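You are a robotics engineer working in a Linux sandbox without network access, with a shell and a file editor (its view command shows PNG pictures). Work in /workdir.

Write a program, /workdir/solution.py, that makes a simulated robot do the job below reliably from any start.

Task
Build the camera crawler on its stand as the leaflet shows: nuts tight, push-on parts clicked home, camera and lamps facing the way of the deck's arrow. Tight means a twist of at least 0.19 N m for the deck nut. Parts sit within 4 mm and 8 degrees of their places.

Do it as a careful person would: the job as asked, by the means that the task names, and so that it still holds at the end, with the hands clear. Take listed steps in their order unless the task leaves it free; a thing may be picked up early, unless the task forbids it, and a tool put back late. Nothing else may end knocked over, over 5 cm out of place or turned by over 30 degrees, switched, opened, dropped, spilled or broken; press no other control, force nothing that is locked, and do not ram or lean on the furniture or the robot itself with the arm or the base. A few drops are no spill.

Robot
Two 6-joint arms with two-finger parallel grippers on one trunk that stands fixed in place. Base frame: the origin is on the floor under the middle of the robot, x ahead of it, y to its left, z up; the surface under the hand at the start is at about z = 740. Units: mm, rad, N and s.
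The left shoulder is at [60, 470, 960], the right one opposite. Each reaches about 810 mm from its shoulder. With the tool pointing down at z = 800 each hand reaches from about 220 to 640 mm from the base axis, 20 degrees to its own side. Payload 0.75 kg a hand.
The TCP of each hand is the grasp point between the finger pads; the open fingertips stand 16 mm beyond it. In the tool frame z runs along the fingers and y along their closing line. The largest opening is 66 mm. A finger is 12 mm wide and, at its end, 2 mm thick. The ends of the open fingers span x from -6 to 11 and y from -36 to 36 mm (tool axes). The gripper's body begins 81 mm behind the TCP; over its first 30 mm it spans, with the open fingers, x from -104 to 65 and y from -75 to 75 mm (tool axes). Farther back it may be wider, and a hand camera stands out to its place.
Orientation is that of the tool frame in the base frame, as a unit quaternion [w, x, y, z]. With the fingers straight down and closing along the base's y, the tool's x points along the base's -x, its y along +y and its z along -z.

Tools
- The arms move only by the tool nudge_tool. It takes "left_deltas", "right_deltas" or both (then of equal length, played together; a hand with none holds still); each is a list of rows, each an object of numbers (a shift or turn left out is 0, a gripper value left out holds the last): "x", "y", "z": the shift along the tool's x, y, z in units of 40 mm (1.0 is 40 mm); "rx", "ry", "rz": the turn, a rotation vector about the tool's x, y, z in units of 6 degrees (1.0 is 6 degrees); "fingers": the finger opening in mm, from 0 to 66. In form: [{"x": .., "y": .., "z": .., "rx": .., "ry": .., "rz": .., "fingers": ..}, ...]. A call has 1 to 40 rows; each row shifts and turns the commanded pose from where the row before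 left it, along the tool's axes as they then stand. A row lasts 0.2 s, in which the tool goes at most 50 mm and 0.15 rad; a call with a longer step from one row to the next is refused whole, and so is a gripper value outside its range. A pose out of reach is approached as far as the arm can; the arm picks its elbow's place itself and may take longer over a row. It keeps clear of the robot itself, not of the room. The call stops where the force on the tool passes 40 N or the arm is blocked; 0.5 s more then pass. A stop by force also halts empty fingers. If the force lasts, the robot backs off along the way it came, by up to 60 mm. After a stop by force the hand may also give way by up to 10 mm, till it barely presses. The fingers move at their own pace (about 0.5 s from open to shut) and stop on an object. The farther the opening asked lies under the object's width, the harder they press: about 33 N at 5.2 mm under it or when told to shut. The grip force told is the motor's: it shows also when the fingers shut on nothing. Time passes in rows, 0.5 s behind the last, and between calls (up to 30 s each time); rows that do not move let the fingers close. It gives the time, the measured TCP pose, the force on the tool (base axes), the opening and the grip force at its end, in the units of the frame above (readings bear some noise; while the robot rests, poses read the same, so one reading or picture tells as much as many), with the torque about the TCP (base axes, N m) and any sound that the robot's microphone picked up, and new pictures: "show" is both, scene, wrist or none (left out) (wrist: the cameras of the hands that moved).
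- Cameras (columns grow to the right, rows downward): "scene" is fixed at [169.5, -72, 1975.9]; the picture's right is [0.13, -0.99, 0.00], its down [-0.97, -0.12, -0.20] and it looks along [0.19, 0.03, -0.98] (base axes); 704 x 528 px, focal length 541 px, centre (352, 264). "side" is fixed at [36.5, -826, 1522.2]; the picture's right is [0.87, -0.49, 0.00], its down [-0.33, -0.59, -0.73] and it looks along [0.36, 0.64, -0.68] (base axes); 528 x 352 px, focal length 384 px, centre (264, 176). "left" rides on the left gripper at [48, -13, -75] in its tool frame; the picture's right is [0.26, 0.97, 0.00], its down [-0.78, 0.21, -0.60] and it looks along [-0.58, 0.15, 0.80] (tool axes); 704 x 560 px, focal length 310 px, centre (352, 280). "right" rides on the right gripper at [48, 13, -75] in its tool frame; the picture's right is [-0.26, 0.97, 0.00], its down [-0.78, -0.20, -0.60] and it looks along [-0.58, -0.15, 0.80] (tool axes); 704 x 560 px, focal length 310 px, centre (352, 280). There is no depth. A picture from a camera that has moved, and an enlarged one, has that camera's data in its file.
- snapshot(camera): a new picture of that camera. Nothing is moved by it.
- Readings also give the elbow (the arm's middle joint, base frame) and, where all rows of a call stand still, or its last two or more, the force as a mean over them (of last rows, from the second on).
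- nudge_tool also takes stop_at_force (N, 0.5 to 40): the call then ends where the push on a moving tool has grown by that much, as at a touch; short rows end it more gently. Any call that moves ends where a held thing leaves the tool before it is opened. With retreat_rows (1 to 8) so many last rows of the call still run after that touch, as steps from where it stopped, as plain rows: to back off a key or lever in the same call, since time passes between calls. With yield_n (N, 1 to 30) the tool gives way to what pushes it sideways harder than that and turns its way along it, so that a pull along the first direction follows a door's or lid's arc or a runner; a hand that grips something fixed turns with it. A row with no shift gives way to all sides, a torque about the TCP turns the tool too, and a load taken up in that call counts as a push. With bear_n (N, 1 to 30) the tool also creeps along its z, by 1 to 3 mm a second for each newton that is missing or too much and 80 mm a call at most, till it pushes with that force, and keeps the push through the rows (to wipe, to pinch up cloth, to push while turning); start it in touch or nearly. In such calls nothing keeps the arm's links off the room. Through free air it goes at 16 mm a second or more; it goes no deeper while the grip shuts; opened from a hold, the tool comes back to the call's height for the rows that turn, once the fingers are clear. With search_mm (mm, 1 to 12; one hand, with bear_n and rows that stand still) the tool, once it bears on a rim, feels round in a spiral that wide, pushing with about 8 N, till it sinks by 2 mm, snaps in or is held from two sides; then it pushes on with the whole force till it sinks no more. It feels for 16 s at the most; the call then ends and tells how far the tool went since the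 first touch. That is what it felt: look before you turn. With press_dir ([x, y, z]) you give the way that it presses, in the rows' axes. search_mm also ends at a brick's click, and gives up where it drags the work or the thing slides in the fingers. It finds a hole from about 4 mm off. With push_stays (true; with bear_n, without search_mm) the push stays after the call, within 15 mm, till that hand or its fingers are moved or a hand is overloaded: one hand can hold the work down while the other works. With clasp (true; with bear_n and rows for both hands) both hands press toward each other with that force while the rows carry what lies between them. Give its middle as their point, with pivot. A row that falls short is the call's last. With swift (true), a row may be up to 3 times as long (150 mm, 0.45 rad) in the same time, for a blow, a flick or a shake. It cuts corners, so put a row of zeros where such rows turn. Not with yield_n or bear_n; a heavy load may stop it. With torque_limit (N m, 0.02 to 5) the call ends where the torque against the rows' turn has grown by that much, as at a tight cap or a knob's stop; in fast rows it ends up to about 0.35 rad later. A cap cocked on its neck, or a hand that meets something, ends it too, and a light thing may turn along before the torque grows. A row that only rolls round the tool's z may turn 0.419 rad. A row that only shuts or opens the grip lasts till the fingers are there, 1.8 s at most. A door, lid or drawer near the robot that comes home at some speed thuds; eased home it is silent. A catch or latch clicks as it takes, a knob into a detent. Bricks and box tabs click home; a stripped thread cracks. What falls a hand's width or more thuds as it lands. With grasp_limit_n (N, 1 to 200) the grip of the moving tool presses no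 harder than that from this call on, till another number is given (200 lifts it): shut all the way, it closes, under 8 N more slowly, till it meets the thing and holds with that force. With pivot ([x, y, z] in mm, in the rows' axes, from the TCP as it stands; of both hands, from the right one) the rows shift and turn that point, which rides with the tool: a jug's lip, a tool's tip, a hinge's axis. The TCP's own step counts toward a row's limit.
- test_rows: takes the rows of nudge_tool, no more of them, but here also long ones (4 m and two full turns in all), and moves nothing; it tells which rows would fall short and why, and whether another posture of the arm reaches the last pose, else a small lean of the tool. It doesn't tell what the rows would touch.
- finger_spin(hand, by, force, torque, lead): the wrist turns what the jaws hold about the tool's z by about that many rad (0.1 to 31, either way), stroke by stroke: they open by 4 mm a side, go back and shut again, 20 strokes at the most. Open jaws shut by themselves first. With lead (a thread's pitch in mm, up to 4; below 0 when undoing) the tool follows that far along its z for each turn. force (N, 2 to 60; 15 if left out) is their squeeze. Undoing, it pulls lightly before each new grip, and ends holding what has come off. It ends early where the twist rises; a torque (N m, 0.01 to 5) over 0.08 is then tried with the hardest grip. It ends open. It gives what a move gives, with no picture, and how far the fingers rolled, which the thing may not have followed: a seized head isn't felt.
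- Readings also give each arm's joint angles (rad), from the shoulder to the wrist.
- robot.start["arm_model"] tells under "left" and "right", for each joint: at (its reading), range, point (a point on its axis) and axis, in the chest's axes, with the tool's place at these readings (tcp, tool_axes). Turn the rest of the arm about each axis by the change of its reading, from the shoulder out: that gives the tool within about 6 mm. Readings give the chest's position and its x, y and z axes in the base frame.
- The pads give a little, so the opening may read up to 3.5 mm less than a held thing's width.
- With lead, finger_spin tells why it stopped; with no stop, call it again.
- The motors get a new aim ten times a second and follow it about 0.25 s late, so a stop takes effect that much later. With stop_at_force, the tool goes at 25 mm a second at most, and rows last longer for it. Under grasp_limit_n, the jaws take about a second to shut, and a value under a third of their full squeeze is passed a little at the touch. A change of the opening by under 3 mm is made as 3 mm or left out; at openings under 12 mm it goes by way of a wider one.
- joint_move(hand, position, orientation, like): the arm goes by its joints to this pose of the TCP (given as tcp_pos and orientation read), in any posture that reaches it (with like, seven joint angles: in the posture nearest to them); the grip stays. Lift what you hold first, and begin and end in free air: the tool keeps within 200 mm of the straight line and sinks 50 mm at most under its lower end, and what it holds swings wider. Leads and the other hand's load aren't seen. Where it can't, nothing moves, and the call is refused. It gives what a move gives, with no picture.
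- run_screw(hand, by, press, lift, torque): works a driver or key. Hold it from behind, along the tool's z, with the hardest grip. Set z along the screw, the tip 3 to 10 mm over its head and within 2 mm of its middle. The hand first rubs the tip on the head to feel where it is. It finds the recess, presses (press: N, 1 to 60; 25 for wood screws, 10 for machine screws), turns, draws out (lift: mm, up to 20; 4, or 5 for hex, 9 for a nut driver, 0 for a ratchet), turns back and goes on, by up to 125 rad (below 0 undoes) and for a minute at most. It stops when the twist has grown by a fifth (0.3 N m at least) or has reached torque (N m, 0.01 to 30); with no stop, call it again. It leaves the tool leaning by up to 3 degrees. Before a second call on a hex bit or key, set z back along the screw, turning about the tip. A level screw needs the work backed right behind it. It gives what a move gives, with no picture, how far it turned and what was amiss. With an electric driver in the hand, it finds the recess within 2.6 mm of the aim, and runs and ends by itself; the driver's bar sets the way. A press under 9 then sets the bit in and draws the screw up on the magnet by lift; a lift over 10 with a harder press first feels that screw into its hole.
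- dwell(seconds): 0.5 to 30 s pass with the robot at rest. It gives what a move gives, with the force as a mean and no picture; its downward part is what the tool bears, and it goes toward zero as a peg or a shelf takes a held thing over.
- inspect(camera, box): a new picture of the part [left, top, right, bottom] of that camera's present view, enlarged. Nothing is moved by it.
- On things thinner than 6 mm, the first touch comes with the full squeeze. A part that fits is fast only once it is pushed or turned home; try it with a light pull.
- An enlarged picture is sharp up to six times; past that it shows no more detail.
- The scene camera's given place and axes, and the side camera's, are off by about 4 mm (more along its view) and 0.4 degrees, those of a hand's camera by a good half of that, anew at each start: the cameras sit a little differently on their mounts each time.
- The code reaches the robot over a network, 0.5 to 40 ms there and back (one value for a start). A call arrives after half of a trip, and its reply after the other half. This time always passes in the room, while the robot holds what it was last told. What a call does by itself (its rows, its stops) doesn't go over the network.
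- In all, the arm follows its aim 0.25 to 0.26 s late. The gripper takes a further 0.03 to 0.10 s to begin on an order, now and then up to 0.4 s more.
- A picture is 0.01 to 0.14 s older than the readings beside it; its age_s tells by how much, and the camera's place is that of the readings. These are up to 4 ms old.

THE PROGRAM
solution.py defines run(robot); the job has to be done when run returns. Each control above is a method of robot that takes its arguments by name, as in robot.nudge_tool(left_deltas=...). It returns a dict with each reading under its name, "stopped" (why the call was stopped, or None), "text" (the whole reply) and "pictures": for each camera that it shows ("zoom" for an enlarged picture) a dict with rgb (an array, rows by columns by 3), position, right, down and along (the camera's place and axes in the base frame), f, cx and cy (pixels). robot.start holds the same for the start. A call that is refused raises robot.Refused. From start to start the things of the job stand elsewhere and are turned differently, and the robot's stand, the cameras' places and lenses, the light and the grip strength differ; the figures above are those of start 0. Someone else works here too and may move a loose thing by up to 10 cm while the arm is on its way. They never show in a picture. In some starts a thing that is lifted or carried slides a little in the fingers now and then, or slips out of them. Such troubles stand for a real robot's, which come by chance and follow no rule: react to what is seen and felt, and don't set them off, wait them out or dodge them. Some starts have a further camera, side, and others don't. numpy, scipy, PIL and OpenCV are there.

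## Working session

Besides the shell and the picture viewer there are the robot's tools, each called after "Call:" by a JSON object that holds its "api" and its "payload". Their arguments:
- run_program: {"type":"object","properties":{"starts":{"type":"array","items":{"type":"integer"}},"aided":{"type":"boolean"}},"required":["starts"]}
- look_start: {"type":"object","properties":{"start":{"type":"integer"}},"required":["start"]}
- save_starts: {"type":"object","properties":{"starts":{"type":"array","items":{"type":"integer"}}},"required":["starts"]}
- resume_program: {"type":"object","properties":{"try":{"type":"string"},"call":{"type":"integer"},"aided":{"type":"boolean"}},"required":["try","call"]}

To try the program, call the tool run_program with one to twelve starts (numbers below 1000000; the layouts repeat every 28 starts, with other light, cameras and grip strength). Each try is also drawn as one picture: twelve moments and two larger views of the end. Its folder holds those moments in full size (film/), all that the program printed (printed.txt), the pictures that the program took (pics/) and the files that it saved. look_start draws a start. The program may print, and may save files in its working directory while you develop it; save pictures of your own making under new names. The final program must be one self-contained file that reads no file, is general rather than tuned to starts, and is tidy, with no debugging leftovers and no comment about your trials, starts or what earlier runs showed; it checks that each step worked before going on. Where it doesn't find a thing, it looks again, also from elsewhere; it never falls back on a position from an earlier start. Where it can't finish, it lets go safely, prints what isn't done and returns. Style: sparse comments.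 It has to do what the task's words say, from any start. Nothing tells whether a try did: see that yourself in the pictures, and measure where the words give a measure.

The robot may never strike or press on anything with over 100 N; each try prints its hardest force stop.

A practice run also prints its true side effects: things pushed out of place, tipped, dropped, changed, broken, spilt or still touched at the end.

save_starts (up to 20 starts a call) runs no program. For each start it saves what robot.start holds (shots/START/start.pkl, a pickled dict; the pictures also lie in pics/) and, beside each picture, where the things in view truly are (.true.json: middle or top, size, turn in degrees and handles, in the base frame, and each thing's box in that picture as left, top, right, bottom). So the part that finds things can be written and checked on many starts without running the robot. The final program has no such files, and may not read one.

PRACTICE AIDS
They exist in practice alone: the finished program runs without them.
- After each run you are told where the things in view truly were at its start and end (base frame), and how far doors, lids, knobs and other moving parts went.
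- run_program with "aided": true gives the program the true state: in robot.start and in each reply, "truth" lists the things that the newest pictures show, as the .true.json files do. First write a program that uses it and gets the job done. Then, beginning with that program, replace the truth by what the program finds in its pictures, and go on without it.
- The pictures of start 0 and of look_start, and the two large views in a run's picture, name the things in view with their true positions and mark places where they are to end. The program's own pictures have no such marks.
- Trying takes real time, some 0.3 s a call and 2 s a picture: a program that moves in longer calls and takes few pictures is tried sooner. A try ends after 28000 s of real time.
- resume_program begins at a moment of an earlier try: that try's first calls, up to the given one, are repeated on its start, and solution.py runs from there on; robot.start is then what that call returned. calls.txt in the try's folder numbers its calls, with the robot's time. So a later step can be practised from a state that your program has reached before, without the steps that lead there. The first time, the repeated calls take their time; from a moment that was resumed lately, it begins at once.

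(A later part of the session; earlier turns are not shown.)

```bash
cd /workdir/dev; cat p8_job.py
```

```text
# ---------------------------------------------------------------- the job

TIGHT = 0.27
PATIENCE = 8
MOST_GIVE = np.array([0.125, 0.04, 0.06, 0.1, 0.06, 0.05])
PECKS = [r * np.array([np.cos(a), np.sin(a)]) for r, n in ((1.7, 6), (3.2, 8)) for a in np.arange(n) * 2 * np.pi / n]
CUBE = np.array(list(itertools.product(BOTH, repeat=3)), float)


def parked(side):
    p = np.array([70, 210.0 * SIDES[side], 1050])
    out = p - shoulder(side)
    return frame(p, rot(EZ * np.arctan2(out[1], out[0])) @ rot(EY * np.pi))


def levelled(T, height=0.0):
    return frame((*T[:2, 3], TABLE + height)) @ turn(EZ, heading(T))


def viewpoints(arm, terrain, point, distances):
    """Tool poses with the point in good view of the hand's camera, and their costs."""
    out = point - shoulder(arm.side)
    poses = np.array([frame(point, rot(EZ * np.arctan2(out[1], out[0]))) @ turn(EY, 180 - tilt) @ turn(EX, lean) @ S
                      @ shift(0.24 * d - 48, 0, 75 - 0.97 * d)
                      for tilt in range(-15, 76, 15) for lean in (-20, 0, 20) for S in spins(45) for d in distances])
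    room = terrain.room(spread_out(poses, np.vstack([finger_points(WIDEST)[::4], BODY])), 18)
    costs = np.where(room > 25, strain(arm, poses), np.inf)
    return poses[np.isfinite(costs)], costs[np.isfinite(costs)]


def pinched(hand, T, mm, degrees):
    """Information on a held thing's pose T, known so well about the pads in the hand's axes."""
    A = np.kron(np.eye(2), hand[:3, :3].T) @ np.block([[np.eye(3), -skew(apply(hand, PAD) - T[:3, 3])], [np.zeros((3, 3)), np.eye(3)]])
    return A.T @ spread(mm, degrees) @ A


class Eyes(Bench):
    """Keeps the bench's picture of the table up to date."""

    def __init__(self, robot):
        super().__init__([Arm(robot, side) for side in SIDES])
        self.robot, self.scene_error, self.ghosts = robot, np.eye(4), []

    def park(self, arm):
        if arm.miss(parked(arm.side)) > 40:
            arm.follow(clear_path(arm, Terrain(self.things(arm.load)), parked(arm.side), arm.opening))

    def travel(self, arm, T, opening=None):
        for other in self.arms:
            if other is not arm:
                self.park(other)
        arm.anchor()
        arm.follow(clear_path(arm, Terrain(self.things(arm.load)), T, opening or 0), opening=opening)
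        arm.sag = arm.bias

    def enlarged(self, camera, whole, zoom):
        """The camera's view of the table, put together from enlarged pictures."""
        uv = whole.pixels(np.array([(x, y, TABLE) for x, y in grid(range(240, 801, 20), range(-620, 861, 20))]))
        uv, size, tiles = uv[((uv > 0) & (uv < whole.size)).all(1)], whole.size / zoom, []
        lo, hi = uv.min(0), np.maximum(uv.max(0), uv.min(0) + size)
        for corner in grid(*(np.linspace(a, b - s, int(np.ceil((b - a) / s))) for a, b, s in zip(lo, hi, size))):
            corner = np.minimum(corner, whole.size - size)
            if ((uv > corner) & (uv < corner + size)).all(1).sum() > 10:
                box = [float(x) for x in np.r_[corner, corner + size]]
                tiles.append(View.of(self.robot.inspect(camera=camera, box=box)["pictures"]["zoom"]))
        view = mosaic(whole, tiles)
        view.hidden = whole.hidden
        return view

    def overview(self):
        for arm in self.arms:
            self.park(arm)
        picture = self.robot.snapshot(camera="scene")["pictures"]["scene"]
        view = self.enlarged("scene", View.of(picture, white_balance(View.of(picture))), 3)
        view.T = view.T @ self.scene_error
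        return view

    def close_views(self):
        """Views from the hands, down on the places where things were last missed and then on the rest of the table."""
        for point in self.ghosts[:-3:-1] + [np.array([x, y, TABLE]) for y in (-150, 150, -450, 450, 700) for x in (380, 600)]:
            choices = []
            for arm in self.arms:
                poses, costs = viewpoints(arm, Terrain(self.things()), point, (260, 320))
                costs = costs - 12 * unit((poses @ arm.mount)[:, :3, 3] - point)[:, 2] + 5 * (poses @ arm.mount)[:, 2, 2]
                choices += [(cost, arm, pose) for cost, pose in zip(costs, poses)]
            if choices:
                _, arm, pose = min(choices, key=lambda c: c[0])
                self.travel(arm, pose, WIDEST)
                yield self.enlarged(arm.side, arm.picture(), 2)

    def around(self, view, thing):
        near = [t for t in self.things(thing) if t.kind not in FIXTURES
                and norm(t.middle - thing.middle) < t.shape.reach + thing.shape.reach + 80]
        return [(t.shape, t.T) for t in near] + view.hidden

    def stays(self, view, thing):
        found = seek(view, thing.shape, thing.T, spread(3, 2), self.around(view, thing), 4)
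        trace("fit", "stays", view, thing, found)  #D
        return found.score > {NUT: 0.5, STAND: 0.3}.get(thing.kind, 0.35) and norm(gap(found.T, thing.T) * (1, 1, 1, 40, 40, 40)) < 6

    def search(self, view, ghosts=()):
        """Look in the view for all that is missing."""
        finder = Finder(view, self.things(), ghosts)
        for again in (False, True):
            for kind in KINDS:
                for thing in finder.find(kind, self.missing(kind)) if self.missing(kind) > 0 else ():
                    thing.vote(view, self.around(view, thing), self.terrain_of_fixtures())
                    self.loose.append(thing)
            if again or not self.seats:
                break
            finder.reopen()
        trace("survey", view, self)  #D
        return finder

    def follow_crawler(self, view):
        """Find the crawler again, if it was moved."""
        base = [s for s in self.seats if s.filled and s.kind in (CHASSIS, DECK)][-1]
        if not self.stays(view, base):
            riders = [t for t in self.things(base) if t.on_stand is not None]

            def tried(T, turns):
                others = [(t.shape, T @ inv(base.T) @ t.T) for t in riders]
                return seek(view.shrunk(2), base.shape, T, spread((30, 30, 0.3), (0.2, 0.2, 15)), others, 22, turns)

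            rough = max((tried(shift(x, y) @ base.T, (0, -10, 10)) for x, y in grid(*[range(-90, 91, 30)] * 2)), key=lambda f: f.score)
            found = tried(rough.T, (0,))
            trace("fit", "crawler", view, base, found)  #D
            if found.score > 0.35 and found.score > 1.2 * tried(base.T, (0,)).score:
                self.move_crawler(found.T @ inv(base.on_stand))

    def survey(self):
        """Find with the scene camera whatever is not where it was; gives its view."""
        view, building = self.overview(), any(s.filled for s in self.seats)
        if building:
            self.follow_crawler(view)
        self.loose = [t for t in self.loose if t.kind in FIXTURES or t.kind is STAND and building or self.stays(view, t)]
        if self.missing(STAND):
            self.station, self.seats, self.tow = None, [], None
        finder = self.search(view, self.ghosts[-4:])
        if self.ground is None:
            self.ground = finder.ground()
        return view

    def look_about(self, kinds):
        """Look from the hands for things of these kinds, as long as any are missing."""
        views = self.close_views()
        while any(map(self.missing, kinds)) and (view := next(views, None)):
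            self.search(view)

    def calibrate(self, scene):
        """Look at the large things from many sides and work out how the arms and cameras truly stand."""
        big = [t for t in self.loose if t.kind in (STAND, RACK, BOARD, CHASSIS, DECK)]
        flat = [t for t in big if t.kind in (STAND, RACK, BOARD)]
        prior, eye = spread(25, 6), scene.T

        def sight(arm, view, thing, mm):
            view.T = arm.camera(view.joints) if arm else eye
            view.hidden = [(finger_shape(WIDEST), view.T @ inv(arm.mount))] if arm else []
            small = view.shrunk(thing.shape.reach / 200 / view.grain(thing.middle))
            found = seek(small, thing.shape, thing.T, prior, self.around(view, thing), mm, *[(-5, 0, 5), (-15, 0, 15)] * (mm > 20))
            trace("fit", "calib", view, thing, found)  #D
            return [sighting(arm, view, thing, found, prior)] if found.score > 0.3 and found.count > 60 else []

        overhead, sightings, shots = [s for t in big for s in sight(None, scene, t, 4)], [], []
        for arm in self.arms:
            own = sorted((t for t in big if t.kind is not STAND), key=lambda t: -SIDES[arm.side] * t.middle[1])
            own = [t for t in own if t.kind is not BOARD and (t.kind is RACK) == (arm.side == "right")] or own[:1]
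            taken, views = [], []
            for n, target in enumerate([self.stand, own[0], own[-1]] * 4):
                for distance in (90, 150, 260, 400)[n < 6:]:
                    poses, costs = viewpoints(arm, Terrain(self.things()), target.middle, np.add((0, 50), distance + 0.7 * target.shape.reach))
                    if len(poses) > 12:
                        break
                if len(poses):
                    q = arm.inverse(poses) * (1, 1, 1, 1, 1, 0.5)
                    i = np.argmax(np.min([np.linalg.norm(q - p, axis=1) for p in taken] or [0 * costs], 0) - 0.5 * costs)
                    taken.append(q[i])
                    self.travel(arm, poses[i], WIDEST)
                    views.append(arm.picture())
            gains = [g for g in map(white_balance, views) if (g != 1).any()]
            arm.gains = np.median(gains, axis=0) if gains else arm.gains
            views = [view.tinted(arm.gains) for view in views]
            arm.find_fingers(views)
            for n, view in enumerate(views):
                seen = [t for t in big if view.shows(t.middle, 40) and view.grain(t.middle) < 2]
                shots += [(arm, view, t) for t in seen]
                sightings += [s for t in seen for s in sight(arm, view, t, 40 if n < 3 else 15)]
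                if n in (2, 5, len(views) - 1):
                    calibrate(self.arms, overhead + sightings, flat)
        sightings = [s for shot in shots for s in sight(*shot, 5)]
        for arm in self.arms:
            if sum(s.arm is arm for s in sightings) < 4:
                raise Trouble(f"the {arm.side} hand's camera could not be calibrated")
        self.scene_error = calibrate(self.arms, overhead + sightings, flat)
        for thing in self.loose:
            if thing not in big:
                thing.T = settled(thing.kind, eye @ self.scene_error @ inv(eye) @ thing.T, self.terrain_of_fixtures(), eye[:3, 3])

    def picture(self, arm, thing, mm):
        if arm.load:
            arm.load.T = arm.pose @ arm.hold
        return arm.picture((apply(thing.T, thing.shape.corners.reshape(-1, 1, 3)) + CUBE * mm).reshape(-1, 3))

    def look(self, arm, thing, mm=12):
        """Measure a loose thing with the hand's camera; tells whether it is there."""
        view = self.picture(arm, thing, mm + 4)
        others, terrain = self.around(view, thing), self.terrain_of_fixtures()
        found = fit_lying(view, thing.kind, thing.T, terrain, others, mm)
        trace("fit", "look", view, thing, found)  #D
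        if found.score < {STAND: 0.22, NUT: 0.43}.get(thing.kind, 0.3) or found.count < 15:
            return False
        thing.T = found.T
        thing.vote(view, others, terrain)
        return True

    def make_sure(self, arm, thing):
        """Look from other sides until it is plain where the thing's label or lens is."""
        for _ in range(2):
            if thing.sure:
                break
            poses, costs = viewpoints(arm, Terrain(self.things()), thing.middle, (170, 230, 300))
            if not len(poses):
                break
            sights = unit((poses @ arm.mount)[:, :3, 3] - thing.middle)
            rivals = np.array(lookalikes(thing.kind, thing.T))[np.argsort(-thing.votes)[:2]]
            facing = np.minimum(sights @ (rivals[:, :3, :3] @ MARKS[thing.kind].normal).T, 0.55).max(1)
            if facing.max() < 0.2:
                break
            self.travel(arm, poses[np.argmax(facing - 0.03 * costs)], WIDEST)
            self.look(arm, thing, 6)

    def look_in_hand(self, arm, mm, pivots=(0,)):
        """Measure how the thing sits in the fingers; if it looks amiss, search farther."""
        thing = arm.load
        view = self.picture(arm, thing, mm + 4 + max(pivots) * DEG * thing.shape.reach)
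        T, others = view.hand @ arm.hold, self.around(view, thing)

        def search(mm, pivots):
            degrees = {NUT: 1.5, ANTENNA: 2 * mm, BAR: 2 * mm}.get(thing.kind, (1.2, 2 * mm, 1.2))
            prior = pinched(view.hand, T, (mm, 0.4, mm), degrees)
            fits = [(seek(view, thing.shape, view.hand @ frame(PAD) @ turn(EY, a) @ frame(-PAD) @ arm.hold, prior, others, mm), a)
                    for a in ((0,) if thing.kind is NUT else pivots)]
            return max(fits, key=lambda f: f[0].score * (1 - 0.003 * abs(f[1])))[0]

        found = search(mm, pivots)
        trace("fit", "held", view, thing, found, gap(arm.hold, inv(view.hand) @ found.T))  #D
        if found.score < 0.7 * arm.plainness:
            view = self.picture(arm, thing, 12 + 0.4 * thing.shape.reach)
            far = search(9, (0, -10, 10, -22, 22))
            trace("fit", "heldfar", view, thing, far, gap(arm.hold, inv(view.hand) @ far.T))  #D
            found = far if far.score > 1.2 * found.score else found
        if found.score > 0.25:
            thing.T, arm.plainness = found.T, found.score
            thing.vote(view, others)
            arm.hold = inv(view.hand) @ thing.T

    def look_at_crawler(self, arm, base, mm):
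        """Measure the crawler by this part of it; tells whether that shows where it should be, or near there."""
        view = self.picture(arm, base, 15)
        view = view.shrunk(0.25 / view.grain(base.middle))
        others = self.around(view, self.stand if base is self.station else base)
        on_stand = np.eye(4) if base.on_stand is None else base.on_stand
        level, least = levelled(base.T, on_stand[2, 3]), {STAND: 0.25, CHASSIS: 0.42, DECK: 0.28}[base.kind]
        found = seek(view, base.shape, level, spread((mm, mm, 0.7), (0.2, 0.2, mm / 2)), others, mm)
        if found.count > 100 and found.score < least + 0.14:
            far = seek(view, base.shape, level, spread((15, 15, 0.7), (0.2, 0.2, 8)), others, 15, (0, -3, 3, -6, 6))
            found = far if far.score > 1.1 * found.score else found
        trace("fit", "base", view, base, found, gap(level, found.T))  #D
        there = found.score > least and found.count > (60 if found.score < 0.5 else 35)
        if there:
            self.move_crawler(found.T @ inv(on_stand))
        return there

    def shown(self, arm, tool, thing):
        """How much of the thing's outline the hand's camera would see from that pose."""
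        view = View(arm.lens.rgb, arm.lens.f, *arm.lens.centre, tool @ arm.mount)
        view.hidden = [(finger_shape(round(arm.width if arm.load else WIDEST)), tool)]
< truncated lines 280-509 >
                stand.T = levelled(found.T)

    def set_up(self):
        view = self.survey()
        if self.missing(STAND) or self.missing(RACK) + self.missing(BOARD) > 1:
            raise Trouble("the stand and the kit can't be found")
        self.calibrate(view)
        self.calibrated = True

    def put_aside(self, part, seats, away_from=None):
        """Lay the part ready for one of the seats; tells whether there was a way."""
        for _ in range(7):
            if self.way_aside(part, seats, away_from) is None:
                break
            route = self.take(part, lambda: self.way_aside(part, seats, away_from))
            self.lay(route.pick.arm, route.put.part)
            trace("checkpoint", self)  #D
            if route.relays <= 1:
                return True
        return False

    def unblock(self, part):
        return any([self.put_aside(t, self.empty_seats(t.kind), part) for t in self.blockers(part)])

    def lay_out(self):
        """Lay the misplaced parts ready; one that can't be got at may come free when the others are moved."""
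        waiting = [(part, seat) for part, seat in self.misplaced() if not self.put_aside(part, [seat])]
        for part, seat in waiting:
            if not self.tow or self.in_the_way(part, 0):
                self.unblock(part)
            self.put_aside(part, [seat])

    def place_stand(self):
        if self.station is None:
            self.look_about(KINDS[3:])
            self.choose_station()
            self.laid_out = False
        elif not self.laid_out:
            self.lay_out()
            self.laid_out = True
        else:
            self.drag()
            self.laid_out = bool(self.tow)

    def insert(self, arm, seat, twin):
        """Put the held part on its seat, as far as it goes in the fingers, and let go."""
        def goal(height, aside=(0, 0)):
            return seat.T @ shift(*aside, height) @ twin @ inv(arm.hold)

        def place():
            return (inv(seat.T) @ arm.pose @ arm.hold)[:3, 3] - twin[:3, 3]

        def sink(aside):
            """Go down till the part stops; tells whether it has gone in."""
            while (level := place()[2]) > floor + 2:
                arm.line(goal(max(min(level - step, seat.depth - step + 1), floor - 1), aside), free=False)
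                tell("down")  #D
                if level - place()[2] < step / 3:
                    break
            return place()[2] < max(floor + 2, seat.depth - 4.5)

        def peck(aside):
            arm.line(goal(place()[2] + 3, aside), free=False)
            return sink(aside)

        def tell(what):  #D
            trace("say", what, seat.kind.name, mmdeg(gap(seat.T @ twin, arm.pose @ arm.hold)), "F", arm.force, "w", arm.width, f"t {R.clock:.0f}")  #D

        floor, step = (10, 3) if seat.kind is BUMPER else (0, 4.5)
        arm.snapped, self.target = False, seat
        for aside in ((0, 0), (0, 0), (2, 0), (-2, 0), (0, 2), (0, -2)):
            for pose in self.peeks(arm, seat.base, self.over(arm, goal(seat.depth + 10), 25, round(arm.width))):
                self.travel(arm, pose)
                self.check_hold(arm, 4)
                if self.look_at_crawler(arm, seat.base, 6):
                    break
            else:
                raise Trouble("the crawler is not where it was")
            self.travel(arm, raised(arm, goal(seat.depth + 10), 25))
            arm.reach(goal(seat.depth + 8), 1.0, 2)
            self.check_hold(arm, 2)
            self.look_at_crawler(arm, seat.base, 2)
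            trace("relative", arm.load, seat)  #D
            arm.reach(goal(seat.depth + 3.5, aside), 0.5, 4, (arm.hold @ inv(twin))[:3, 3])
            trace("hover", self, seat, twin)  #D
            tell("hover")  #D
            if not sink(aside):
                if seat.kind in (BUMPER, BAR):
                    any(peck(aside + off) for off in PECKS)
                else:
                    arm.feel(12, 4)
                    tell("felt")  #D
            self.look_in_hand(arm, 3, (0, -7, 7, -15, 15))
            tell("seen")  #D
            inside = place()[2] < max(floor + 2.5, seat.depth - 5) and norm(place()[:2]) < 4.5 and (seat.kind is not NUT or place()[2] > 2.2)
            if inside and seat.push_on and not arm.snapped:
                arm.press(25, arm.hold[:3, 3], apply(goal(-5), arm.hold[:3, 3])[2])
                inside = place()[2] < 4
            if inside or arm.snapped:
                break
            self.back_out(arm, seat.depth + 12 - place()[2])
        else:
            raise Trouble(f"the {seat.kind.name} does not go on")
        part = arm.load
        self.let_go(arm)
        self.loose.remove(part)
        seat.filled, seat.fast, self.target = True, arm.snapped, None

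    def back_out(self, arm, height):
        arm.line(shift(z=height) @ arm.pose)
        arm.line(raised(arm, arm.pose, 20))

    def handiest(self, tools, opening):
        """The arm and the one of these tool poses that suit each other best."""
        terrain, options = Terrain(self.things()), []
        for arm in self.arms:
            costs = strain(arm, tools, 12) + (arm.miss(parked(arm.side)) < 40)
            options += [(cost + crowding(terrain, tool, opening), arm, tool) for cost, tool in zip(costs, tools) if np.isfinite(cost)]
        cost, arm, tool = min(options, key=lambda o: o[0], default=(np.inf, None, None))
        if not np.isfinite(cost):
            raise Trouble("neither hand can get there")
        return arm, tool

    def pat(self, seat, off):
        """Press the part down with the fingertips; off is its pose over the seat. Tells whether they got down to its top's place."""
        opening, poses = PRESSES[seat.kind]
        top = apply(poses[0], TIP)
        lift = max(apply(seat.T @ off, seat.shape.skin)[:, 2].max() - apply(seat.T, seat.shape.skin)[:, 2].max(), 0) + 8
        arm, tool = self.handiest(shift(z=lift) @ (seat.T @ seat.kind.twins[:24 if seat.kind in (NUT, ANTENNA) else 1, None] @ poses).reshape(-1, 4, 4), opening)
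        self.travel(arm, raised(arm, tool, 25), opening)
        arm.reach(tool, 1.0, 3, TIP)
        arm.snapped = False
        arm.press(25 if seat.push_on else 5, TIP, apply(seat.T, top)[2] - (5 if seat.push_on else 1.5))
        over = apply(inv(seat.T) @ arm.pose, TIP)[2] - top[2]
        trace("say", "pat", over)  #D
        self.withdraw(arm)
        seat.fast = seat.fast or arm.snapped
        return abs(over) < 2.5

    def tighten(self, seat):
        """Screw the nut down stroke by stroke, till its twist has grown enough."""
        tools = shift(z=6) @ seat.T @ np.array(spins(90)) @ shift(z=18 + PAD[2]) @ turn(EY, 180)
        arm, tool = self.handiest(tools, 34)
        centre, drags = tool[:3, 3].copy(), []
        self.travel(arm, raised(arm, tool, 45), 34)
        try:
            for stroke in range(12):
                start = arm.solve(frame(centre - min(0.86 * stroke, 6) * EZ, tool[:3, :3]))
                start[5] = -2.75
                arm.follow([np.r_[arm.q[:5], start[5]]])
                if not stroke:
                    arm.reach(raised(arm, arm.forward(start), 22), 1.0, 2, PAD * EZ)
                arm.reach(arm.forward(start), 0.7, 3, PAD * EZ)
                arm.grip(0)
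                if not 20 < arm.width < 27:
                    raise Trouble("the nut is not between the fingers")
                places, near = [arm.pose[:3, 3]], False
                while arm.q[5] < 2.65:
                    twist = arm.roll(0.05 if near else min(1.38, 2.75 - arm.q[5]), torque_limit=0.4 if near else 0.12)
                    rise = twist - np.median(drags or [min(twist, 0.15)])
                    trace("say", "roll", arm.q[5], twist, rise, arm.width, gap(arm.forward(start), arm.pose)[:3], arm.reply["stopped"] is not None)  #D
                    if rise > TIGHT:
                        seat.fast = True
                        return
                    near = rise > 0.08 or bool(arm.reply["stopped"])
                    if not near:
                        drags.append(twist)
                        places.append(arm.pose[:3, 3])
                if len(places) == 5:
                    centre[:2] = np.mean(places, 0)[:2]
                arm.follow([arm.q], free=False)
                arm.grip(34)
        finally:
            arm.follow([arm.q], free=False)
            arm.grip(34)
            self.withdraw(arm)

    def finish(self, seat):
        """See that the part on this seat is home and fast; else it is loose again."""
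        off, sights, down = None, [], 0
        for attempt in range(4):
            if not seat.fast:
                off = self.look_at_seat(seat, sights)
            trace("truth", seat)  #D
            home = off is not None and -5 < off[2, 3] < (6 if down else 2.5) and angle(off[:3, 2], EZ) < 4.5 and norm(off[:2, 3]) < 3.5
            if seat.fast or home and seat.kind is not NUT and down >= 3 * seat.push_on:
                seat.done = True
                return
            if off is None or attempt == 3:
                break
            if seat.kind is NUT and off[2, 3] < 9:
                self.tighten(seat)
            else:
                down += self.pat(seat, off)
            trace("checkpoint", self)  #D
        seat.filled = False
        if off is None:
            self.ghosts.append(seat.middle + 100 * EZ)
        else:
            self.loose.append(Thing(seat.kind, seat.T @ off))
        raise Trouble(f"the {seat.kind.name} is not home")

    def fit_next(self, kind):
        self.look_about([kind])
        pairs = self.pairs(kind, self.things())
        if not pairs:
            raise Missing(f"a {kind.name} can't be found")
        part, seat, route = min(pairs, key=lambda pair: not self.in_the_way(pair[0], 0))
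        if cost_of(route) > RELAY and self.unblock(part):
            return
        route = self.take(part, lambda: self.routes([part], [seat], self.things())[0][0])
        if route.relays:
            self.lay(route.pick.arm, route.put.part)
        else:
            self.insert(route.pick.arm, seat, inv(seat.entry) @ route.put.part)

    def advance(self):
        """Do the next thing that is due."""
        if not self.calibrated:
            return self.set_up()
        if self.station is None or self.tow or not self.laid_out:
            return self.place_stand()
        seat = next(s for s in self.seats if not s.done)
        waiting = [s for s in self.seats if s.filled and not s.done]
        strays = [t for t in self.parts if t.kind is not seat.kind and self.in_the_way(t, 0)]
        if waiting:
            self.finish(waiting[0])
        elif not strays or not self.put_aside(strays[0], self.empty_seats(strays[0].kind)):
            self.fit_next(seat.kind)

    def place_for(self, arm):
        """Where the held thing can be laid down as it is held; best where it came from."""
        thing, terrain = arm.load, Terrain(self.things(arm.load))
        places = free_places(self.arms, thing.kind, Terrain(self.things(thing) + self.seats), self.ground)
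        usable = lookup(self.ground, arm.pick.part[:3, 3]) and not self.in_the_way(Thing(thing.kind, arm.pick.part), 0)
        back = lookalikes(thing.kind, arm.pick.part) if usable else []
        parts = np.concatenate([np.reshape(back, (-1, 4, 4)), (np.reshape(places, (-1, 1, 4, 4)) @ thing.kind.twins).reshape(-1, 4, 4)])
        tools = parts @ inv(arm.hold)
        costs = strain(arm, tools, 30) + 3 * (np.arange(len(parts)) >= len(back))
        for i in np.argsort(costs)[:np.isfinite(costs).sum()]:
            if crowding(terrain, tools[i], arm.width + 8) < 4:
                return parts[i]
        T = arm.pick.tool @ arm.hold
        return shift(z=-terrain.room(apply(T, thing.shape.skin))) @ T

    def empty_hands(self):
        """Put down what is held and get the hands clear."""
        for arm in self.arms:
            if arm.load and not arm.holding:
                self.loose.remove(arm.load)
                arm.load.T, thing, arm.load = arm.pose @ arm.hold, arm.load, None
                if self.target and norm((thing.middle - self.target.middle)[:2]) < 20:
                    self.target.filled = True
            if arm.load:
                arm.line(raised(arm, arm.pose, 30))
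                self.look_in_hand(arm, 6)
                self.lay(arm, self.place_for(arm))
            elif arm.miss(parked(arm.side)) > 40:
                arm.grip(min(arm.width + 8, WIDEST))
                self.withdraw(arm)
        self.target = None

    def doubt(self):
        """Have the parts that merely lie on their seats, and aren't covered, looked at again."""
        covered = any(s.filled and s.kind is DECK for s in self.seats)
        for seat in self.seats:
            if seat.kind in (BUMPER, BAR) or seat.kind in (WHEEL, BATTERY) and not covered:
                seat.done = False

    def build(self):
        failures, most, troubled, checked = 0, 0, False, False
        for _ in range(160):
            done = sum(s.done for s in self.seats)
            if done > most:
                failures, most = 0, done
            if self.seats and done == len(self.seats):
                if checked:
                    return
                checked = True
                self.doubt()
            try:
                if troubled:
                    self.empty_hands()
                    self.survey()
                troubled, self.last_hold = False, None
                self.advance()
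                trace("checkpoint", self)  #D
            except (Trouble, ValueError, self.robot.Refused) as trouble:
                trace("trouble", trouble)  #D
                failures, troubled = failures + (3 if isinstance(trouble, Missing) else 1), True
                if failures > PATIENCE:
                    raise
                if self.last_hold:
                    self.shunned[self.last_hold[0]][self.last_hold[1]] += 3
                if failures % 4 == 3:
                    self.doubt()
        raise Trouble("it takes too many steps")

    def stand_down(self):
        """Put down what is held, or else let go of it where it is, and park the arms."""
        with suppress(Trouble, ValueError, self.robot.Refused):
            self.empty_hands()
        for arm in self.arms:
            with suppress(Trouble, ValueError, self.robot.Refused):
                if arm.load:
                    arm.line(shift(z=-Terrain(self.things(arm.load)).room(apply(arm.pose @ arm.hold, arm.load.shape.skin))) @ arm.pose)
                    self.let_go(arm)
                self.park(arm)


def run(robot):
    job = Job(robot)
    try:
        job.build()
    except (Trouble, ValueError, robot.Refused) as trouble:
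        print(f"Stopped: {trouble}.")
    finally:
        job.stand_down()
        undone = [seat.kind.name for seat in job.seats if not seat.done] if job.seats else ["everything"]
        print(f"Not done: {', '.join(undone)}." if undone else "The crawler is built.")
```

```bash
cd /workdir/dev; sed -n 280,510p p8_job.py
```

```text
        if arm.load:
            arm.load.T = tool @ arm.hold
        return outline(view, thing.shape, thing.T, self.around(view, self.stand if thing is self.station else thing)).weight.sum()

    def peeks(self, arm, base, hover):
        """Poses near the hover from which the base shows past the held part, the best first."""
        terrain = Terrain(self.things(arm.load))
        points = np.vstack([finger_points(round(arm.width)), BODY, apply(arm.hold, arm.load.shape.skin)])
        if self.shown(arm, hover, base) > 130:
            yield hover
        poses = [raised(arm, shift(x, y) @ hover, 20) for x, y in grid(*[(-110, -55, 0, 55, 110)] * 2)]
        poses = [T for T in poses if terrain.room(apply(T, points), 18) > 15 and np.isfinite(strain(arm, T))]
        yield from sorted(poses, key=lambda T: norm(gap(T, hover)[:3]) - min(self.shown(arm, T, base), 300))[:2]

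    def vantage(self, thing, taken):
        """The arm and pose with the best slanting view of the thing; its line of sight joins those that were taken."""
        terrain, choices = Terrain(self.things()), []
        for arm in self.arms:
            poses, costs = viewpoints(arm, terrain, thing.middle, np.add((110, 160, 260), thing.shape.reach))
            eyes = poses @ arm.mount
            sights = unit(eyes[:, :3, 3] - thing.middle)
            costs = 0.5 * costs + 12 * (sights[:, 2] - 0.75) ** 2 + np.linalg.norm(eyes[:, :3, 3] - thing.middle, axis=1) / 100
            costs += np.linalg.norm(poses[:, :3, 3] - arm.pose[:3, 3], axis=1) / 200 + sum(4 * (sights @ s > 0.85) for s in taken)
            for _ in range(min(6, len(costs))):
                i = costs.argmin()
                choices.append((costs[i] - 3 * np.log(self.shown(arm, poses[i], thing) + 1), arm, poses[i], sights[i]))
                costs += 3 * (sights @ sights[i] > 0.93)
        if not choices:
            return None, None
        _, arm, pose, sight = min(choices, key=lambda c: c[0])
        taken.append(sight)
        return arm, pose

    def look_at_seat(self, seat, sights):
        """How the part lies over this seat, seen from other sides than the sights so far; None if it isn't there."""
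        best, there = Fit(None, 0.25, 0, None), False
        base = next((s for s in self.seats if s.kind is DECK and s.done), seat.base)
        for _ in range(3):
            arm, pose = self.vantage(seat, sights)
            if not arm:
                break
            self.travel(arm, pose, WIDEST)
            there |= self.look_at_crawler(arm, base, 4)
            view = self.picture(arm, seat, seat.depth)
            others, fits = self.around(view, seat), []
            for height in np.linspace(0, seat.depth, 4):
                tilts = [turn(axis, a) for axis in (EX, EY) for a in (-12, 12) if 0 < height < seat.depth]
                for S in [np.eye(4)] + tilts:
                    T = seat.T @ shift(z=height)
                    fits.append(seek(view, seat.shape, T @ S, spread((1.2, 1.2, 4), (5, 5, 2) if height else 2), others, 3))
                if fits[0].score > 0.6:
                    break
            found = max(fits, key=lambda f: f.score * (1.1 if f is fits[0] else 1) * (f.count > 15))
            trace("fit", "seated", view, seat, found, gap(seat.T, found.T))  #D
            best = max(best, found._replace(T=inv(seat.T) @ found.T), key=lambda f: f.score)
            if best.score > 0.45:
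                return best.T
        if not there:
            raise Trouble("the crawler is not where it was")
        return best.T


class Job(Eyes):
    calibrated = laid_out = False
    target = last_hold = None

    def over(self, arm, tool, least, opening=WIDEST):
        """A pose well above the tool pose, with a good view of what is there."""
        tool = tool @ shift(z=-20)
        points = apply(tool, np.vstack([finger_points(opening), BODY]))
        return raised(arm, tool, max(least, 12 - Terrain(self.things(arm.load)).room(points, 6)))

    def approach(self, thing, plan):
        """Bring a hand over the thing and measure it, till the plan holds; gives the route and the tool's pose for the grip."""
        sights = []
        for attempt in range(6):
            route = plan()
            if route:
                arm, pose = route.pick.arm, self.over(route.pick.arm, route.pick.tool, 25 + thing.shape.reach / 2)
            elif len(sights) < 2:
                arm, pose = self.vantage(thing, sights)
            else:
                break
            before = thing.T
            if arm:
                self.travel(arm, pose, WIDEST)
            if not arm or not self.look(arm, thing):
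                self.loose.remove(thing)
                self.ghosts.append(thing.middle)
                raise Trouble(f"the {thing.kind.name} is not where it was")
            step = thing.T @ inv(before)
            if not thing.sure and not attempt:
                self.make_sure(arm, thing)
            elif route and norm(gap(before, thing.T) * (1, 1, 1, 50, 50, 50)) < 5 + 3 * max(attempt - 1, 0):
                part, tool = step @ route.pick.part, step @ route.pick.tool
                cost, opening = access(Terrain(self.things(thing)), thing.kind, route.pick.grip, part, tool)
                if np.isfinite(cost + strain(arm, tool)):
                    return route, route.pick._replace(part=part, tool=tool), opening
        if not self.in_the_way(thing, 0):
            self.loose.remove(thing)
        raise Trouble(f"the {thing.kind.name} can't be got at")

    def lower(self, arm, tool, up, heights):
        """Go down toward the pose in stages, to stop early on meeting something."""
        for height in heights:
            for _ in range(2):
                arm.line(frame(height * up) @ tool)
                if (arm.pose[:3, 3] - tool[:3, 3]) @ up < height + 3.5:
                    break
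            else:
                raise Trouble("the hand met something")

    def pinch(self, arm, tool, opening, width):
        up = way_up(tool)
        height = (arm.pose[:3, 3] - tool[:3, 3]) @ up
        arm.line(raised(arm, frame(30 * up) @ tool, max(height - 30, 0)), opening=opening)
        arm.reach(frame(30 * up) @ tool, 1.0, 3)
        self.lower(arm, tool, up, (18, 8, 0))
        arm.reach(tool, 1.0, 1)
        arm.grip(0)
        trace("pinch", arm.width, width, gap(tool, arm.pose))  #D
        if not width - 4.5 < arm.width < width + 6:
            raise Trouble("the grip missed")

    def take(self, thing, plan):
        route, pick, opening = self.approach(thing, plan)
        arm, kind = pick.arm, thing.kind
        self.last_hold = kind, pick.hold
        self.pinch(arm, pick.tool, opening, kind.widths[pick.grip])
        arm.load, arm.pick, arm.hold, arm.plainness = thing, pick, inv(kind.grips[pick.grip]), 0.7
        arm.line(frame(30 * way_up(pick.tool)) @ pick.tool)
        arm.line(raised(arm, arm.pose, 25))
        self.check_hold(arm, 4)
        if arm.width > kind.widths[pick.grip] + 3:
            raise Trouble(f"the {kind.name} is askew in the fingers")
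        return route

    def check_hold(self, arm, mm):
        if not arm.holding:
            raise Trouble(f"the {arm.load.kind.name} slipped out")
        self.look_in_hand(arm, mm)
        if norm(rotvec(arm.hold @ arm.load.kind.grips[arm.pick.grip])) > 1.2:
            raise Trouble(f"the {arm.load.kind.name} is held the wrong way round")

    def let_go(self, arm):
        thing, tool = arm.load, arm.pose
        thing.T = tool @ arm.hold
        opening = access(Terrain(self.things(thing)), thing.kind, arm.pick.grip, thing.T, tool, True)[1]
        arm.grip(opening)
        arm.load = None
        self.withdraw(arm)

    def withdraw(self, arm):
        tool = arm.pose
        for height in (6, 30):
            arm.line(frame(height * way_up(tool)) @ tool)
        arm.line(raised(arm, arm.pose, 20))
        arm.anchor()

    def lay(self, arm, T):
        thing = arm.load
        self.travel(arm, raised(arm, T @ inv(arm.hold), 30))
        if not arm.holding:
            raise Trouble(f"the {thing.kind.name} slipped out")
        self.look_in_hand(arm, 3)

        def goal(height):
            return shift(z=height) @ T @ inv(arm.hold)

        try:
            self.lower(arm, goal(0), EZ, (18, 8))
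        except Trouble:
            cv2.circle(self.ground, (T[:2, 3] - AREA_LO).astype(int)[::-1].tolist(), 45, 0, -1)
            raise
        arm.reach(goal(8), 1.5, 2)
        arm.line(goal(-0.5), free=False)
        self.let_go(arm)
        thing.T = T

    def drag(self):
        """Tow the stand to its station by one of its tabs."""
        stand, tab = self.stand, self.tow[0]
        before = stand.T
        leg = best_tow(self.arms, Terrain(self.things(stand)), self.stand_way(), tab)
        if leg is None:
            raise Trouble("the stand can't be got at")
        arm, grip, path = leg
        self.travel(arm, self.over(arm, path[0], 60), WIDEST)
        if not self.look(arm, stand):
            raise Trouble("the stand is not where it was")
        hold, width = inv(before) @ path[0], STAND.widths[grip]
        self.pinch(arm, stand.T @ hold, width + 22, width)
        with suppress(Trouble):
            self.haul(arm, hold, apply(path[-1], PAD)[:2])
        arm.bias = arm.sag
        arm.line(arm.pose, free=False)
        arm.grip(width + 22)
        arm.line(frame(25 * way_up(arm.pose)) @ arm.pose)
        self.travel(arm, self.over(arm, stand.T @ hold, 60), WIDEST)
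        if not self.look(arm, stand):
            raise Trouble("the stand was lost from view")
        if norm(apply(stand.T, tab)[:2] - self.tow[1]) < 15:
            self.tow = None
            self.plan_for(STAND.twin_near(stand.T, self.station.T))
            astray = self.tows < 2 and self.snags()
        else:
            astray = norm(apply(stand.T, tab) - apply(path[-1], PAD)) > 20
        if astray:
            self.station = self.tow = None
            self.tows += 1

    def haul(self, arm, hold, goal):
        """Draw the pinched tab to the goal, stride by stride, leaning as far ahead as the soft joints need."""
        stand, tab, width, gone = self.stand, self.tow[0], arm.width, []
        ahead = unit(np.r_[goal - apply(arm.pose, PAD)[:2], 0])
        arm.bias = arm.sag + arm.give(11 * ahead, PAD)
        while (goal - apply(arm.pose, PAD)[:2]) @ ahead[:2] > 4:
            before = arm.pose
            arm.bias = arm.sag + np.clip(arm.bias - arm.sag, -MOST_GIVE, MOST_GIVE)
            arm.line(towing_way(stand.T, tab, goal)[1] @ hold)
            gone.append((arm.pose - before)[:3, 3] @ ahead)
            trace("drag", gap(stand.T @ hold, arm.pose), arm.force, arm.width, gone[-1], ((arm.bias - arm.sag) * 1e3).round())  #D
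            if arm.width < width - 4 or len(gone) > 5 and sum(gone[-4:]) < 5:
                raise Trouble("the stand does not follow")
            stand.T = towed(stand.T, tab, apply(arm.pose, PAD)[None, :2])[0]
            view, pin = arm.picture().shrunk(2), apply(stand.T, tab)
            found = max((fit([view], STAND.shape, stand.T, spread((6, 6, 0.5), (0.3, 0.3, 8)), self.around(view, stand),
                             start=frame(pin) @ turn(EZ, a) @ frame(-pin) @ stand.T) for a in (0, -4, 4, -8, 8)), key=lambda f: f.score)
            trace("fit", "tow", view, stand, found)  #D
            if found.score > 0.25:
                stand.T = levelled(found.T)
```

```bash
cd /workdir/dev; cat p5_arm.py
```

```text
# ---------------------------------------------------------------- the arms

FRICTION = np.array([4.5, 13.5, 6.0, 3.0, 1.8, 5.0]) / 1000
STIFFNESS = np.array([75, 265, 200, 55, 100, 12]) * 1000.0
SLIP = np.array([1.6, 2.7, 3.0, 1.2, 1.8, 1.6]) / 1000
JOINT_SETS = np.array(list(itertools.product((0, 1), repeat=6)))
WIDEST = 66.0
BLADES = Shape([hull([(x, side * (33 + y), z) for xs, ys, z in (((-1.4, 8.8), (0, 0.8), 16.5), ((-20.4, 18.7), (5.3, 26), -36))
                      for x in xs for y in ys], BLACK) for side in BOTH], 1.0)
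BLADES.edges = BLADES.edges[BLADES.edges[:, 2] > -25]


class Trouble(Exception):
    """A step did not go as planned."""


class Missing(Trouble):
    """A thing was looked for everywhere, in vain."""


@lru_cache
def finger_shape(opening):
    """What the fingers hide from their camera."""
    solids, y = [], opening / 2
    for s in BOTH:
        levels = (((-2.4, 9.8), (-0.5, 1.8), 17.5), ((-27, 23), (6, 29), -52))
        solids += [hull([(x, s * (y + t), z) for xs, ts, z in levels for x in xs for t in ts], FINGER),
                   rod((22, s * (y + 5), -48), (22, s * (y + 24), -48), 10.5, FINGER),
                   box((-24, 24), (s * (y + 6), s * (y + 28)), (-82, -52), FINGER)]
    return Shape(solids, 50)


def zoom_box(view, points):
    """The smallest box of the picture's own shape that holds the points, as far as the picture does."""
    uv = np.clip(view.pixels(points), 0, view.size)
    half = view.size * np.clip((np.ptp(uv, axis=0) / view.size).max(), 1 / 6, 1) / 2
    middle = np.clip((uv.min(0) + uv.max(0)) / 2, half, view.size - half)
    return [float(x) for x in np.r_[middle - half, middle + half]]


class Arm:
    """Moves one arm in true joint angles, which are the readings plus offsets; base is how far it stands off its place."""

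    def __init__(self, robot, side):
        self.robot, self.side = robot, side
        self.lens = View.of(robot.start["pictures"][side])
        self.offsets, self.base, self.drift, self.gains = np.zeros(6), np.eye(4), np.zeros(3), np.ones(3)
        self.load = self.hold = self.pick = self.plainness = self.snapped = None
        self.read(robot.start)
        self.mount = self.told_mount = frame((47.63, -12.65 * SIDES[side], -75), self.pose[:3, :3].T @ self.lens.T[:3, :3])
        self.drift = (self.lens.T @ inv(self.mount))[:3, 3] - self.pose[:3, 3]
        self.read(robot.start)
        self.aim = self.joints.copy()
        self.way, self.bias, self.sag = np.zeros((3, 6))
        self.opening, self.adrift = WIDEST, False

    def read(self, reply):
        w, x, y, z = reply[self.side + "_orientation"]
        told = frame(reply[self.side + "_tcp_pos"] + self.drift, Rotation.from_quat([x, y, z, w]).as_matrix())
        joints = inverse(self.side, told)
        if np.isnan(joints).any():
            joints = np.delete(reply[self.side + "_joint angles"], 2) * np.where([1, 0, 0, 1, 0, 1], -SIDES[self.side], 1)
        self.joints, self.width, self.reply = joints, reply[self.side + "_grip_width"], reply
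        self.force = np.array(reply[self.side + "_ft_force"])  #D
        self.snapped = self.snapped or "snap" in reply["text"].partition("heard:")[2].partition("\n")[0]

    @property
    def q(self):
        return self.joints + self.offsets

    @property
    def pose(self):
        return self.forward(self.q)

    @property
    def holding(self):
        return self.width > self.load.kind.widths[self.pick.grip] - 6

    def forward(self, q):
        return self.base @ forward(self.side, q)

    def inverse(self, T):
        return inverse(self.side, inv(self.base) @ T)

    def solve(self, T):
        """Joint angles for the pose, or for one a little nearer where it needs the arm's full stretch."""
        inward = unit(shoulder(self.side) - apply(T, -HAND * EZ))
        for mm in range(25):
            q = self.inverse(frame(mm * inward) @ T)
            if q[2] - self.offsets[2] - ELBOW_BEND > 0.16:
                if abs(q[5] - self.q[5]) > 5 and abs(q[5]) > 3:
                    q[5] -= 2 * np.pi * np.sign(q[5])
                return q
        raise Trouble("a pose is out of reach")

    def rows_to(self, aim):
        aim = np.clip(aim, LOWEST, HIGHEST)
        for n in itertools.count(max(1, int(np.abs(aim - self.aim).max() / 0.14))):
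            poses = [forward(self.side, q) for q in np.linspace(self.aim, aim, n + 1)]
            steps = np.array([gap(a, b) for a, b in zip(poses, poses[1:])])
            if np.linalg.norm(steps[:, :3], axis=1).max() < 42 and np.linalg.norm(steps[:, 3:], axis=1).max() < 0.14:
                self.aim = aim
                return [row_between(a, b) for a, b in zip(poses, poses[1:])]

    def send(self, rows, **options):
        while rows:
            self.read(self.robot.nudge_tool(**{self.side + "_deltas": rows[:40]}, **options))
            trace("nudge", self, len(rows), options)  #D
            rows = rows[40:]
            if self.reply["stopped"] or "out of reach" in self.reply["text"] or "search_mm" in options:
                self.aim, self.bias, self.adrift = self.joints + self.sag, self.sag, True
                if not options:
                    raise Trouble(f"the {self.side} arm was stopped: {self.reply['stopped'] or 'out of reach'}")
                break

    def give(self, force, tip):
        """How far the joints give when the tip, a point in the tool's frame, pushes with that force."""
        return jacobian(self.side, self.q).T @ np.r_[force, np.cross(self.pose[:3, :3] @ tip, force)] / STIFFNESS

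    def push(self, force, tip):
        ahead = self.give(-force * EZ, tip)
        self.send(self.rows_to(self.joints + self.bias + ahead + np.clip(ahead, -FRICTION, FRICTION)) + [{}] * 4)

    def press(self, most, tip, lowest):
        """Push down ever harder, till something snaps, the force is the most allowed or the tip has sunk to that height."""
        force, level = 5, apply(self.pose, tip)[2]
        for _ in range(16):
            self.push(force, tip)
            before, level = level, apply(self.pose, tip)[2]
            trace("say", "push", force, level - lowest, self.force, self.width)  #D
            if self.snapped or level < lowest or (force == most and before - level < 1):
                break
            force = min(force + 4 * (before - level < 1.5), most)
        self.follow([self.q], free=False)

    def feel(self, force, search):
        """Feel round for a way down."""
        self.send([{}] * 5, bear_n=force, search_mm=search, press_dir=(-forward(self.side, self.aim)[2, :3]).tolist())

    def roll(self, by, **options):
        """Turn only the last joint; gives the twist against it."""
        self.send(self.rows_to(self.aim + by * np.eye(6)[5]) + [{}] * 3, **options)
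        return -float(self.reply[self.side + "_wrist_torque"] @ self.pose[:3, 2])

    def anchor(self):
        """In free air, make the robot's commanded pose the one that is reckoned with here."""
        if self.adrift:
            aim, like = self.joints + self.sag, self.reply[self.side + "_joint angles"]
            T = forward(self.side, aim)
            x, y, z, w = Rotation.from_matrix(T[:3, :3]).as_quat().tolist()
            before = self.pose  #D
            self.read(self.robot.joint_move(hand=self.side, position=(T[:3, 3] - self.drift).tolist(),
                                            orientation=[w, x, y, z], like=list(like)))
            trace("say", "anchor", mmdeg(gap(before, self.pose)), (self.sag * 1e3).round())  #D
            self.aim, self.bias, self.adrift = aim, self.sag, False

    def follow(self, path, free=True, opening=None):
        """Go through these joint angles, aiming ahead of each joint's friction; then ease off."""
        rows, last = [], self.q
        for q in path:
            way = np.sign(q - last) * (np.abs(q - last) > 1e-4)
            self.way = np.where(way != 0, way, self.way)
            rows += self.rows_to(q - self.offsets + self.bias + way * FRICTION)
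            last = q
        rows += [{}, {}] + self.rows_to(q - self.offsets + self.bias)
        if opening is not None and opening != self.opening:
            self.opening = rows[0]["fingers"] = float(opening)
        self.send(rows)
        if free:
            self.bias = self.bias + 0.5 * (q - self.q)

    def line(self, T, **options):
        """Go straight to the pose."""
        start = self.pose
        step = gap(start, T)
        n = 1 + int(max(norm(step[:3]) / 25, norm(step[3:]) / 0.1))
        self.follow([self.solve(moved(start, step * (i + 1) / n)) for i in range(n)], **options)

    def miss(self, T):
        step = gap(self.pose, T)
        return max(norm(step[:3]), 60 * norm(step[3:]))

    def trim(self, T, tip=PAD, upward=0.3):
        """Make a small move toward the pose with only those joints that are worth moving; tells whether any were.
        What counts is the place of the tip, a point in the tool's frame, and its height only by that share."""
        lever = np.eye(6)
        lever[:3, 3:] = -skew(self.pose[:3, :3] @ tip)
        weights = np.array([[1], [1], [upward], [50], [50], [50]]) * lever
        J, miss = weights @ jacobian(self.side, self.q), weights @ gap(self.pose, T)
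        steps = np.linalg.pinv(J * JOINT_SETS[:, None], 1e-6) @ miss * JOINT_SETS
        slips = np.linalg.norm(J, axis=0) * SLIP * JOINT_SETS * np.where(steps * self.way > 0, 0.5, 1)
        step = steps[np.argmin(((steps @ J.T - miss) ** 2 + slips ** 2).sum(1))]
        if step.any():
            self.follow([self.q + step / 2, self.q + step])
        return bool(step.any())

    def reach(self, T, within=0.7, tries=4, tip=PAD, upward=0.3):
        """Go straight to the pose and correct what is left."""
        if self.miss(T) > 6:
            self.line(T)
        for _ in range(tries):
            off = (apply(T, tip) - apply(self.pose, tip)) * (1, 1, upward)
            trace("reach", off, gap(self.pose, T))  #D
            if max(norm(off), 40 * norm(gap(self.pose, T)[3:])) < within or not self.trim(T, tip, upward):
                break

    def grip(self, opening):
        self.opening = float(opening)
        self.send([{"fingers": self.opening}])

    def camera(self, joints=None):
        return self.forward((self.joints if joints is None else joints) + self.offsets) @ self.mount

    def picture(self, points=None):
        """A view from the hand, enlarged round the points, and the joint readings that go with it."""
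        if points is None:
            picture = self.robot.snapshot(camera=self.side)["pictures"][self.side]
        else:
            whole = View(self.lens.rgb, self.lens.f, *self.lens.centre, self.camera())
            picture = self.robot.inspect(camera=self.side, box=zoom_box(whole, points))["pictures"]["zoom"]
        view = View.of(picture, self.gains)
        joints = inverse(self.side, view.T @ inv(self.told_mount))
        view.joints = self.joints if np.isnan(joints).any() else joints
        view.T = self.camera(view.joints)
        view.hand = view.T @ inv(self.mount)
        view.hidden = [(finger_shape(round(self.width)), view.hand)]
        return view

    def find_fingers(self, views):
        """Set the camera's mount by the open fingers in its views."""
        views = [View(v.rgb, v.f, *v.centre, self.told_mount) for v in views]
        prior = spread(2, 0.25)
        starts = [seek(v, BLADES, np.eye(4), prior, (), 5, depths=(-2.5, 0, 2.5)) for v in views[:3]]
        found = fit(views, BLADES, np.eye(4), prior, spans=(4, 2), start=max(starts, key=lambda f: f.score).T)
        trace("fingers", self.side, found.score, gap(np.eye(4), found.T))  #D
        if found.score > 0.3:
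            self.mount = inv(found.T) @ self.told_mount


Sighting = namedtuple("Sighting", "arm view thing seen info")


def sighting(arm, view, thing, found, prior):
    """What a fit tells of the thing's pose before the camera, apart from the prior and with the slop of the arm."""
    back = np.kron(np.eye(2), view.T[:3, :3].T)
    doubt = np.linalg.inv(found.info - 0.9 * prior) + np.linalg.inv(spread(*((0.5, 0.15) if arm else (1.0, 0.5))))
    return Sighting(arm, view, thing, inv(view.T) @ found.T, np.linalg.cholesky(np.linalg.inv(back @ doubt @ back.T)).T)


def calibrate(arms, sightings, flat):
    """Solve for each arm's joint offsets, camera mount and base, the scene camera's error and the poses of the things seen."""
    things = list(dict.fromkeys(s.thing for s in sightings))
    sizes = np.array([[0.03] * 6, [0.3] * 3 + [0.3 * DEG] * 3, [5, 5, 1.2, 0.007, 0.007, 0.001]] * 2 + [[4, 4, 7, 0.007, 0.007, 0.007]] +
                     [[20, 20, 0.2, 0.001, 0.001, 0.2] if t in flat else [20, 20, 10, 0.2, 0.2, 0.2] for t in things])
    pivots = {arm: frame(shoulder(arm.side)) for arm in arms}

    def unpack(x):
        x = x.reshape(-1, 6) * sizes
        models = {arm: (offsets, moved(shift(z=10), mount) @ shift(z=-10) @ arm.mount, moved(pivots[arm], base) @ inv(pivots[arm]))
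                  for arm, (offsets, mount, base) in zip(arms, np.split(x[:6], 2))}
        return models, moved(np.eye(4), x[6]), {t: moved(t.T, step) for t, step in zip(things, x[7:])}

    def misses(x):
        models, scene, poses = unpack(x)
        eyes = {}
        for s in sightings:
            if s.view not in eyes:
                offsets, mount, base = models.get(s.arm, [None] * 3)
                eyes[s.view] = inv(base @ forward(s.arm.side, s.view.joints + offsets) @ mount if s.arm else s.view.T @ scene)
        now = np.array([eyes[s.view] @ poses[s.thing] for s in sightings])
        turns = Rotation.from_matrix(now[:, :3, :3] @ seen[:, :3, :3].transpose(0, 2, 1)).as_rotvec()
        return np.r_[np.einsum("nij,nj->ni", infos, np.c_[(now - seen)[:, :3, 3], turns]).ravel(), x]

    seen, infos = np.array([s.seen for s in sightings]), np.array([s.info for s in sightings])
    result = least_squares(misses, np.zeros(sizes.size), loss="soft_l1", f_scale=1.5, max_nfev=25, ftol=1e-4)
    models, scene, poses = unpack(result.x)
    trace("calibrate", np.abs(result.fun[:6 * len(sightings)]).reshape(-1, 6).max(1), (result.x.reshape(-1, 6) * sizes)[:7] * 1e3)  #D
    for arm in arms:
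        arm.offsets, arm.mount, arm.base = models[arm]
    for thing in things:
        thing.T = poses[thing]
    return scene
```

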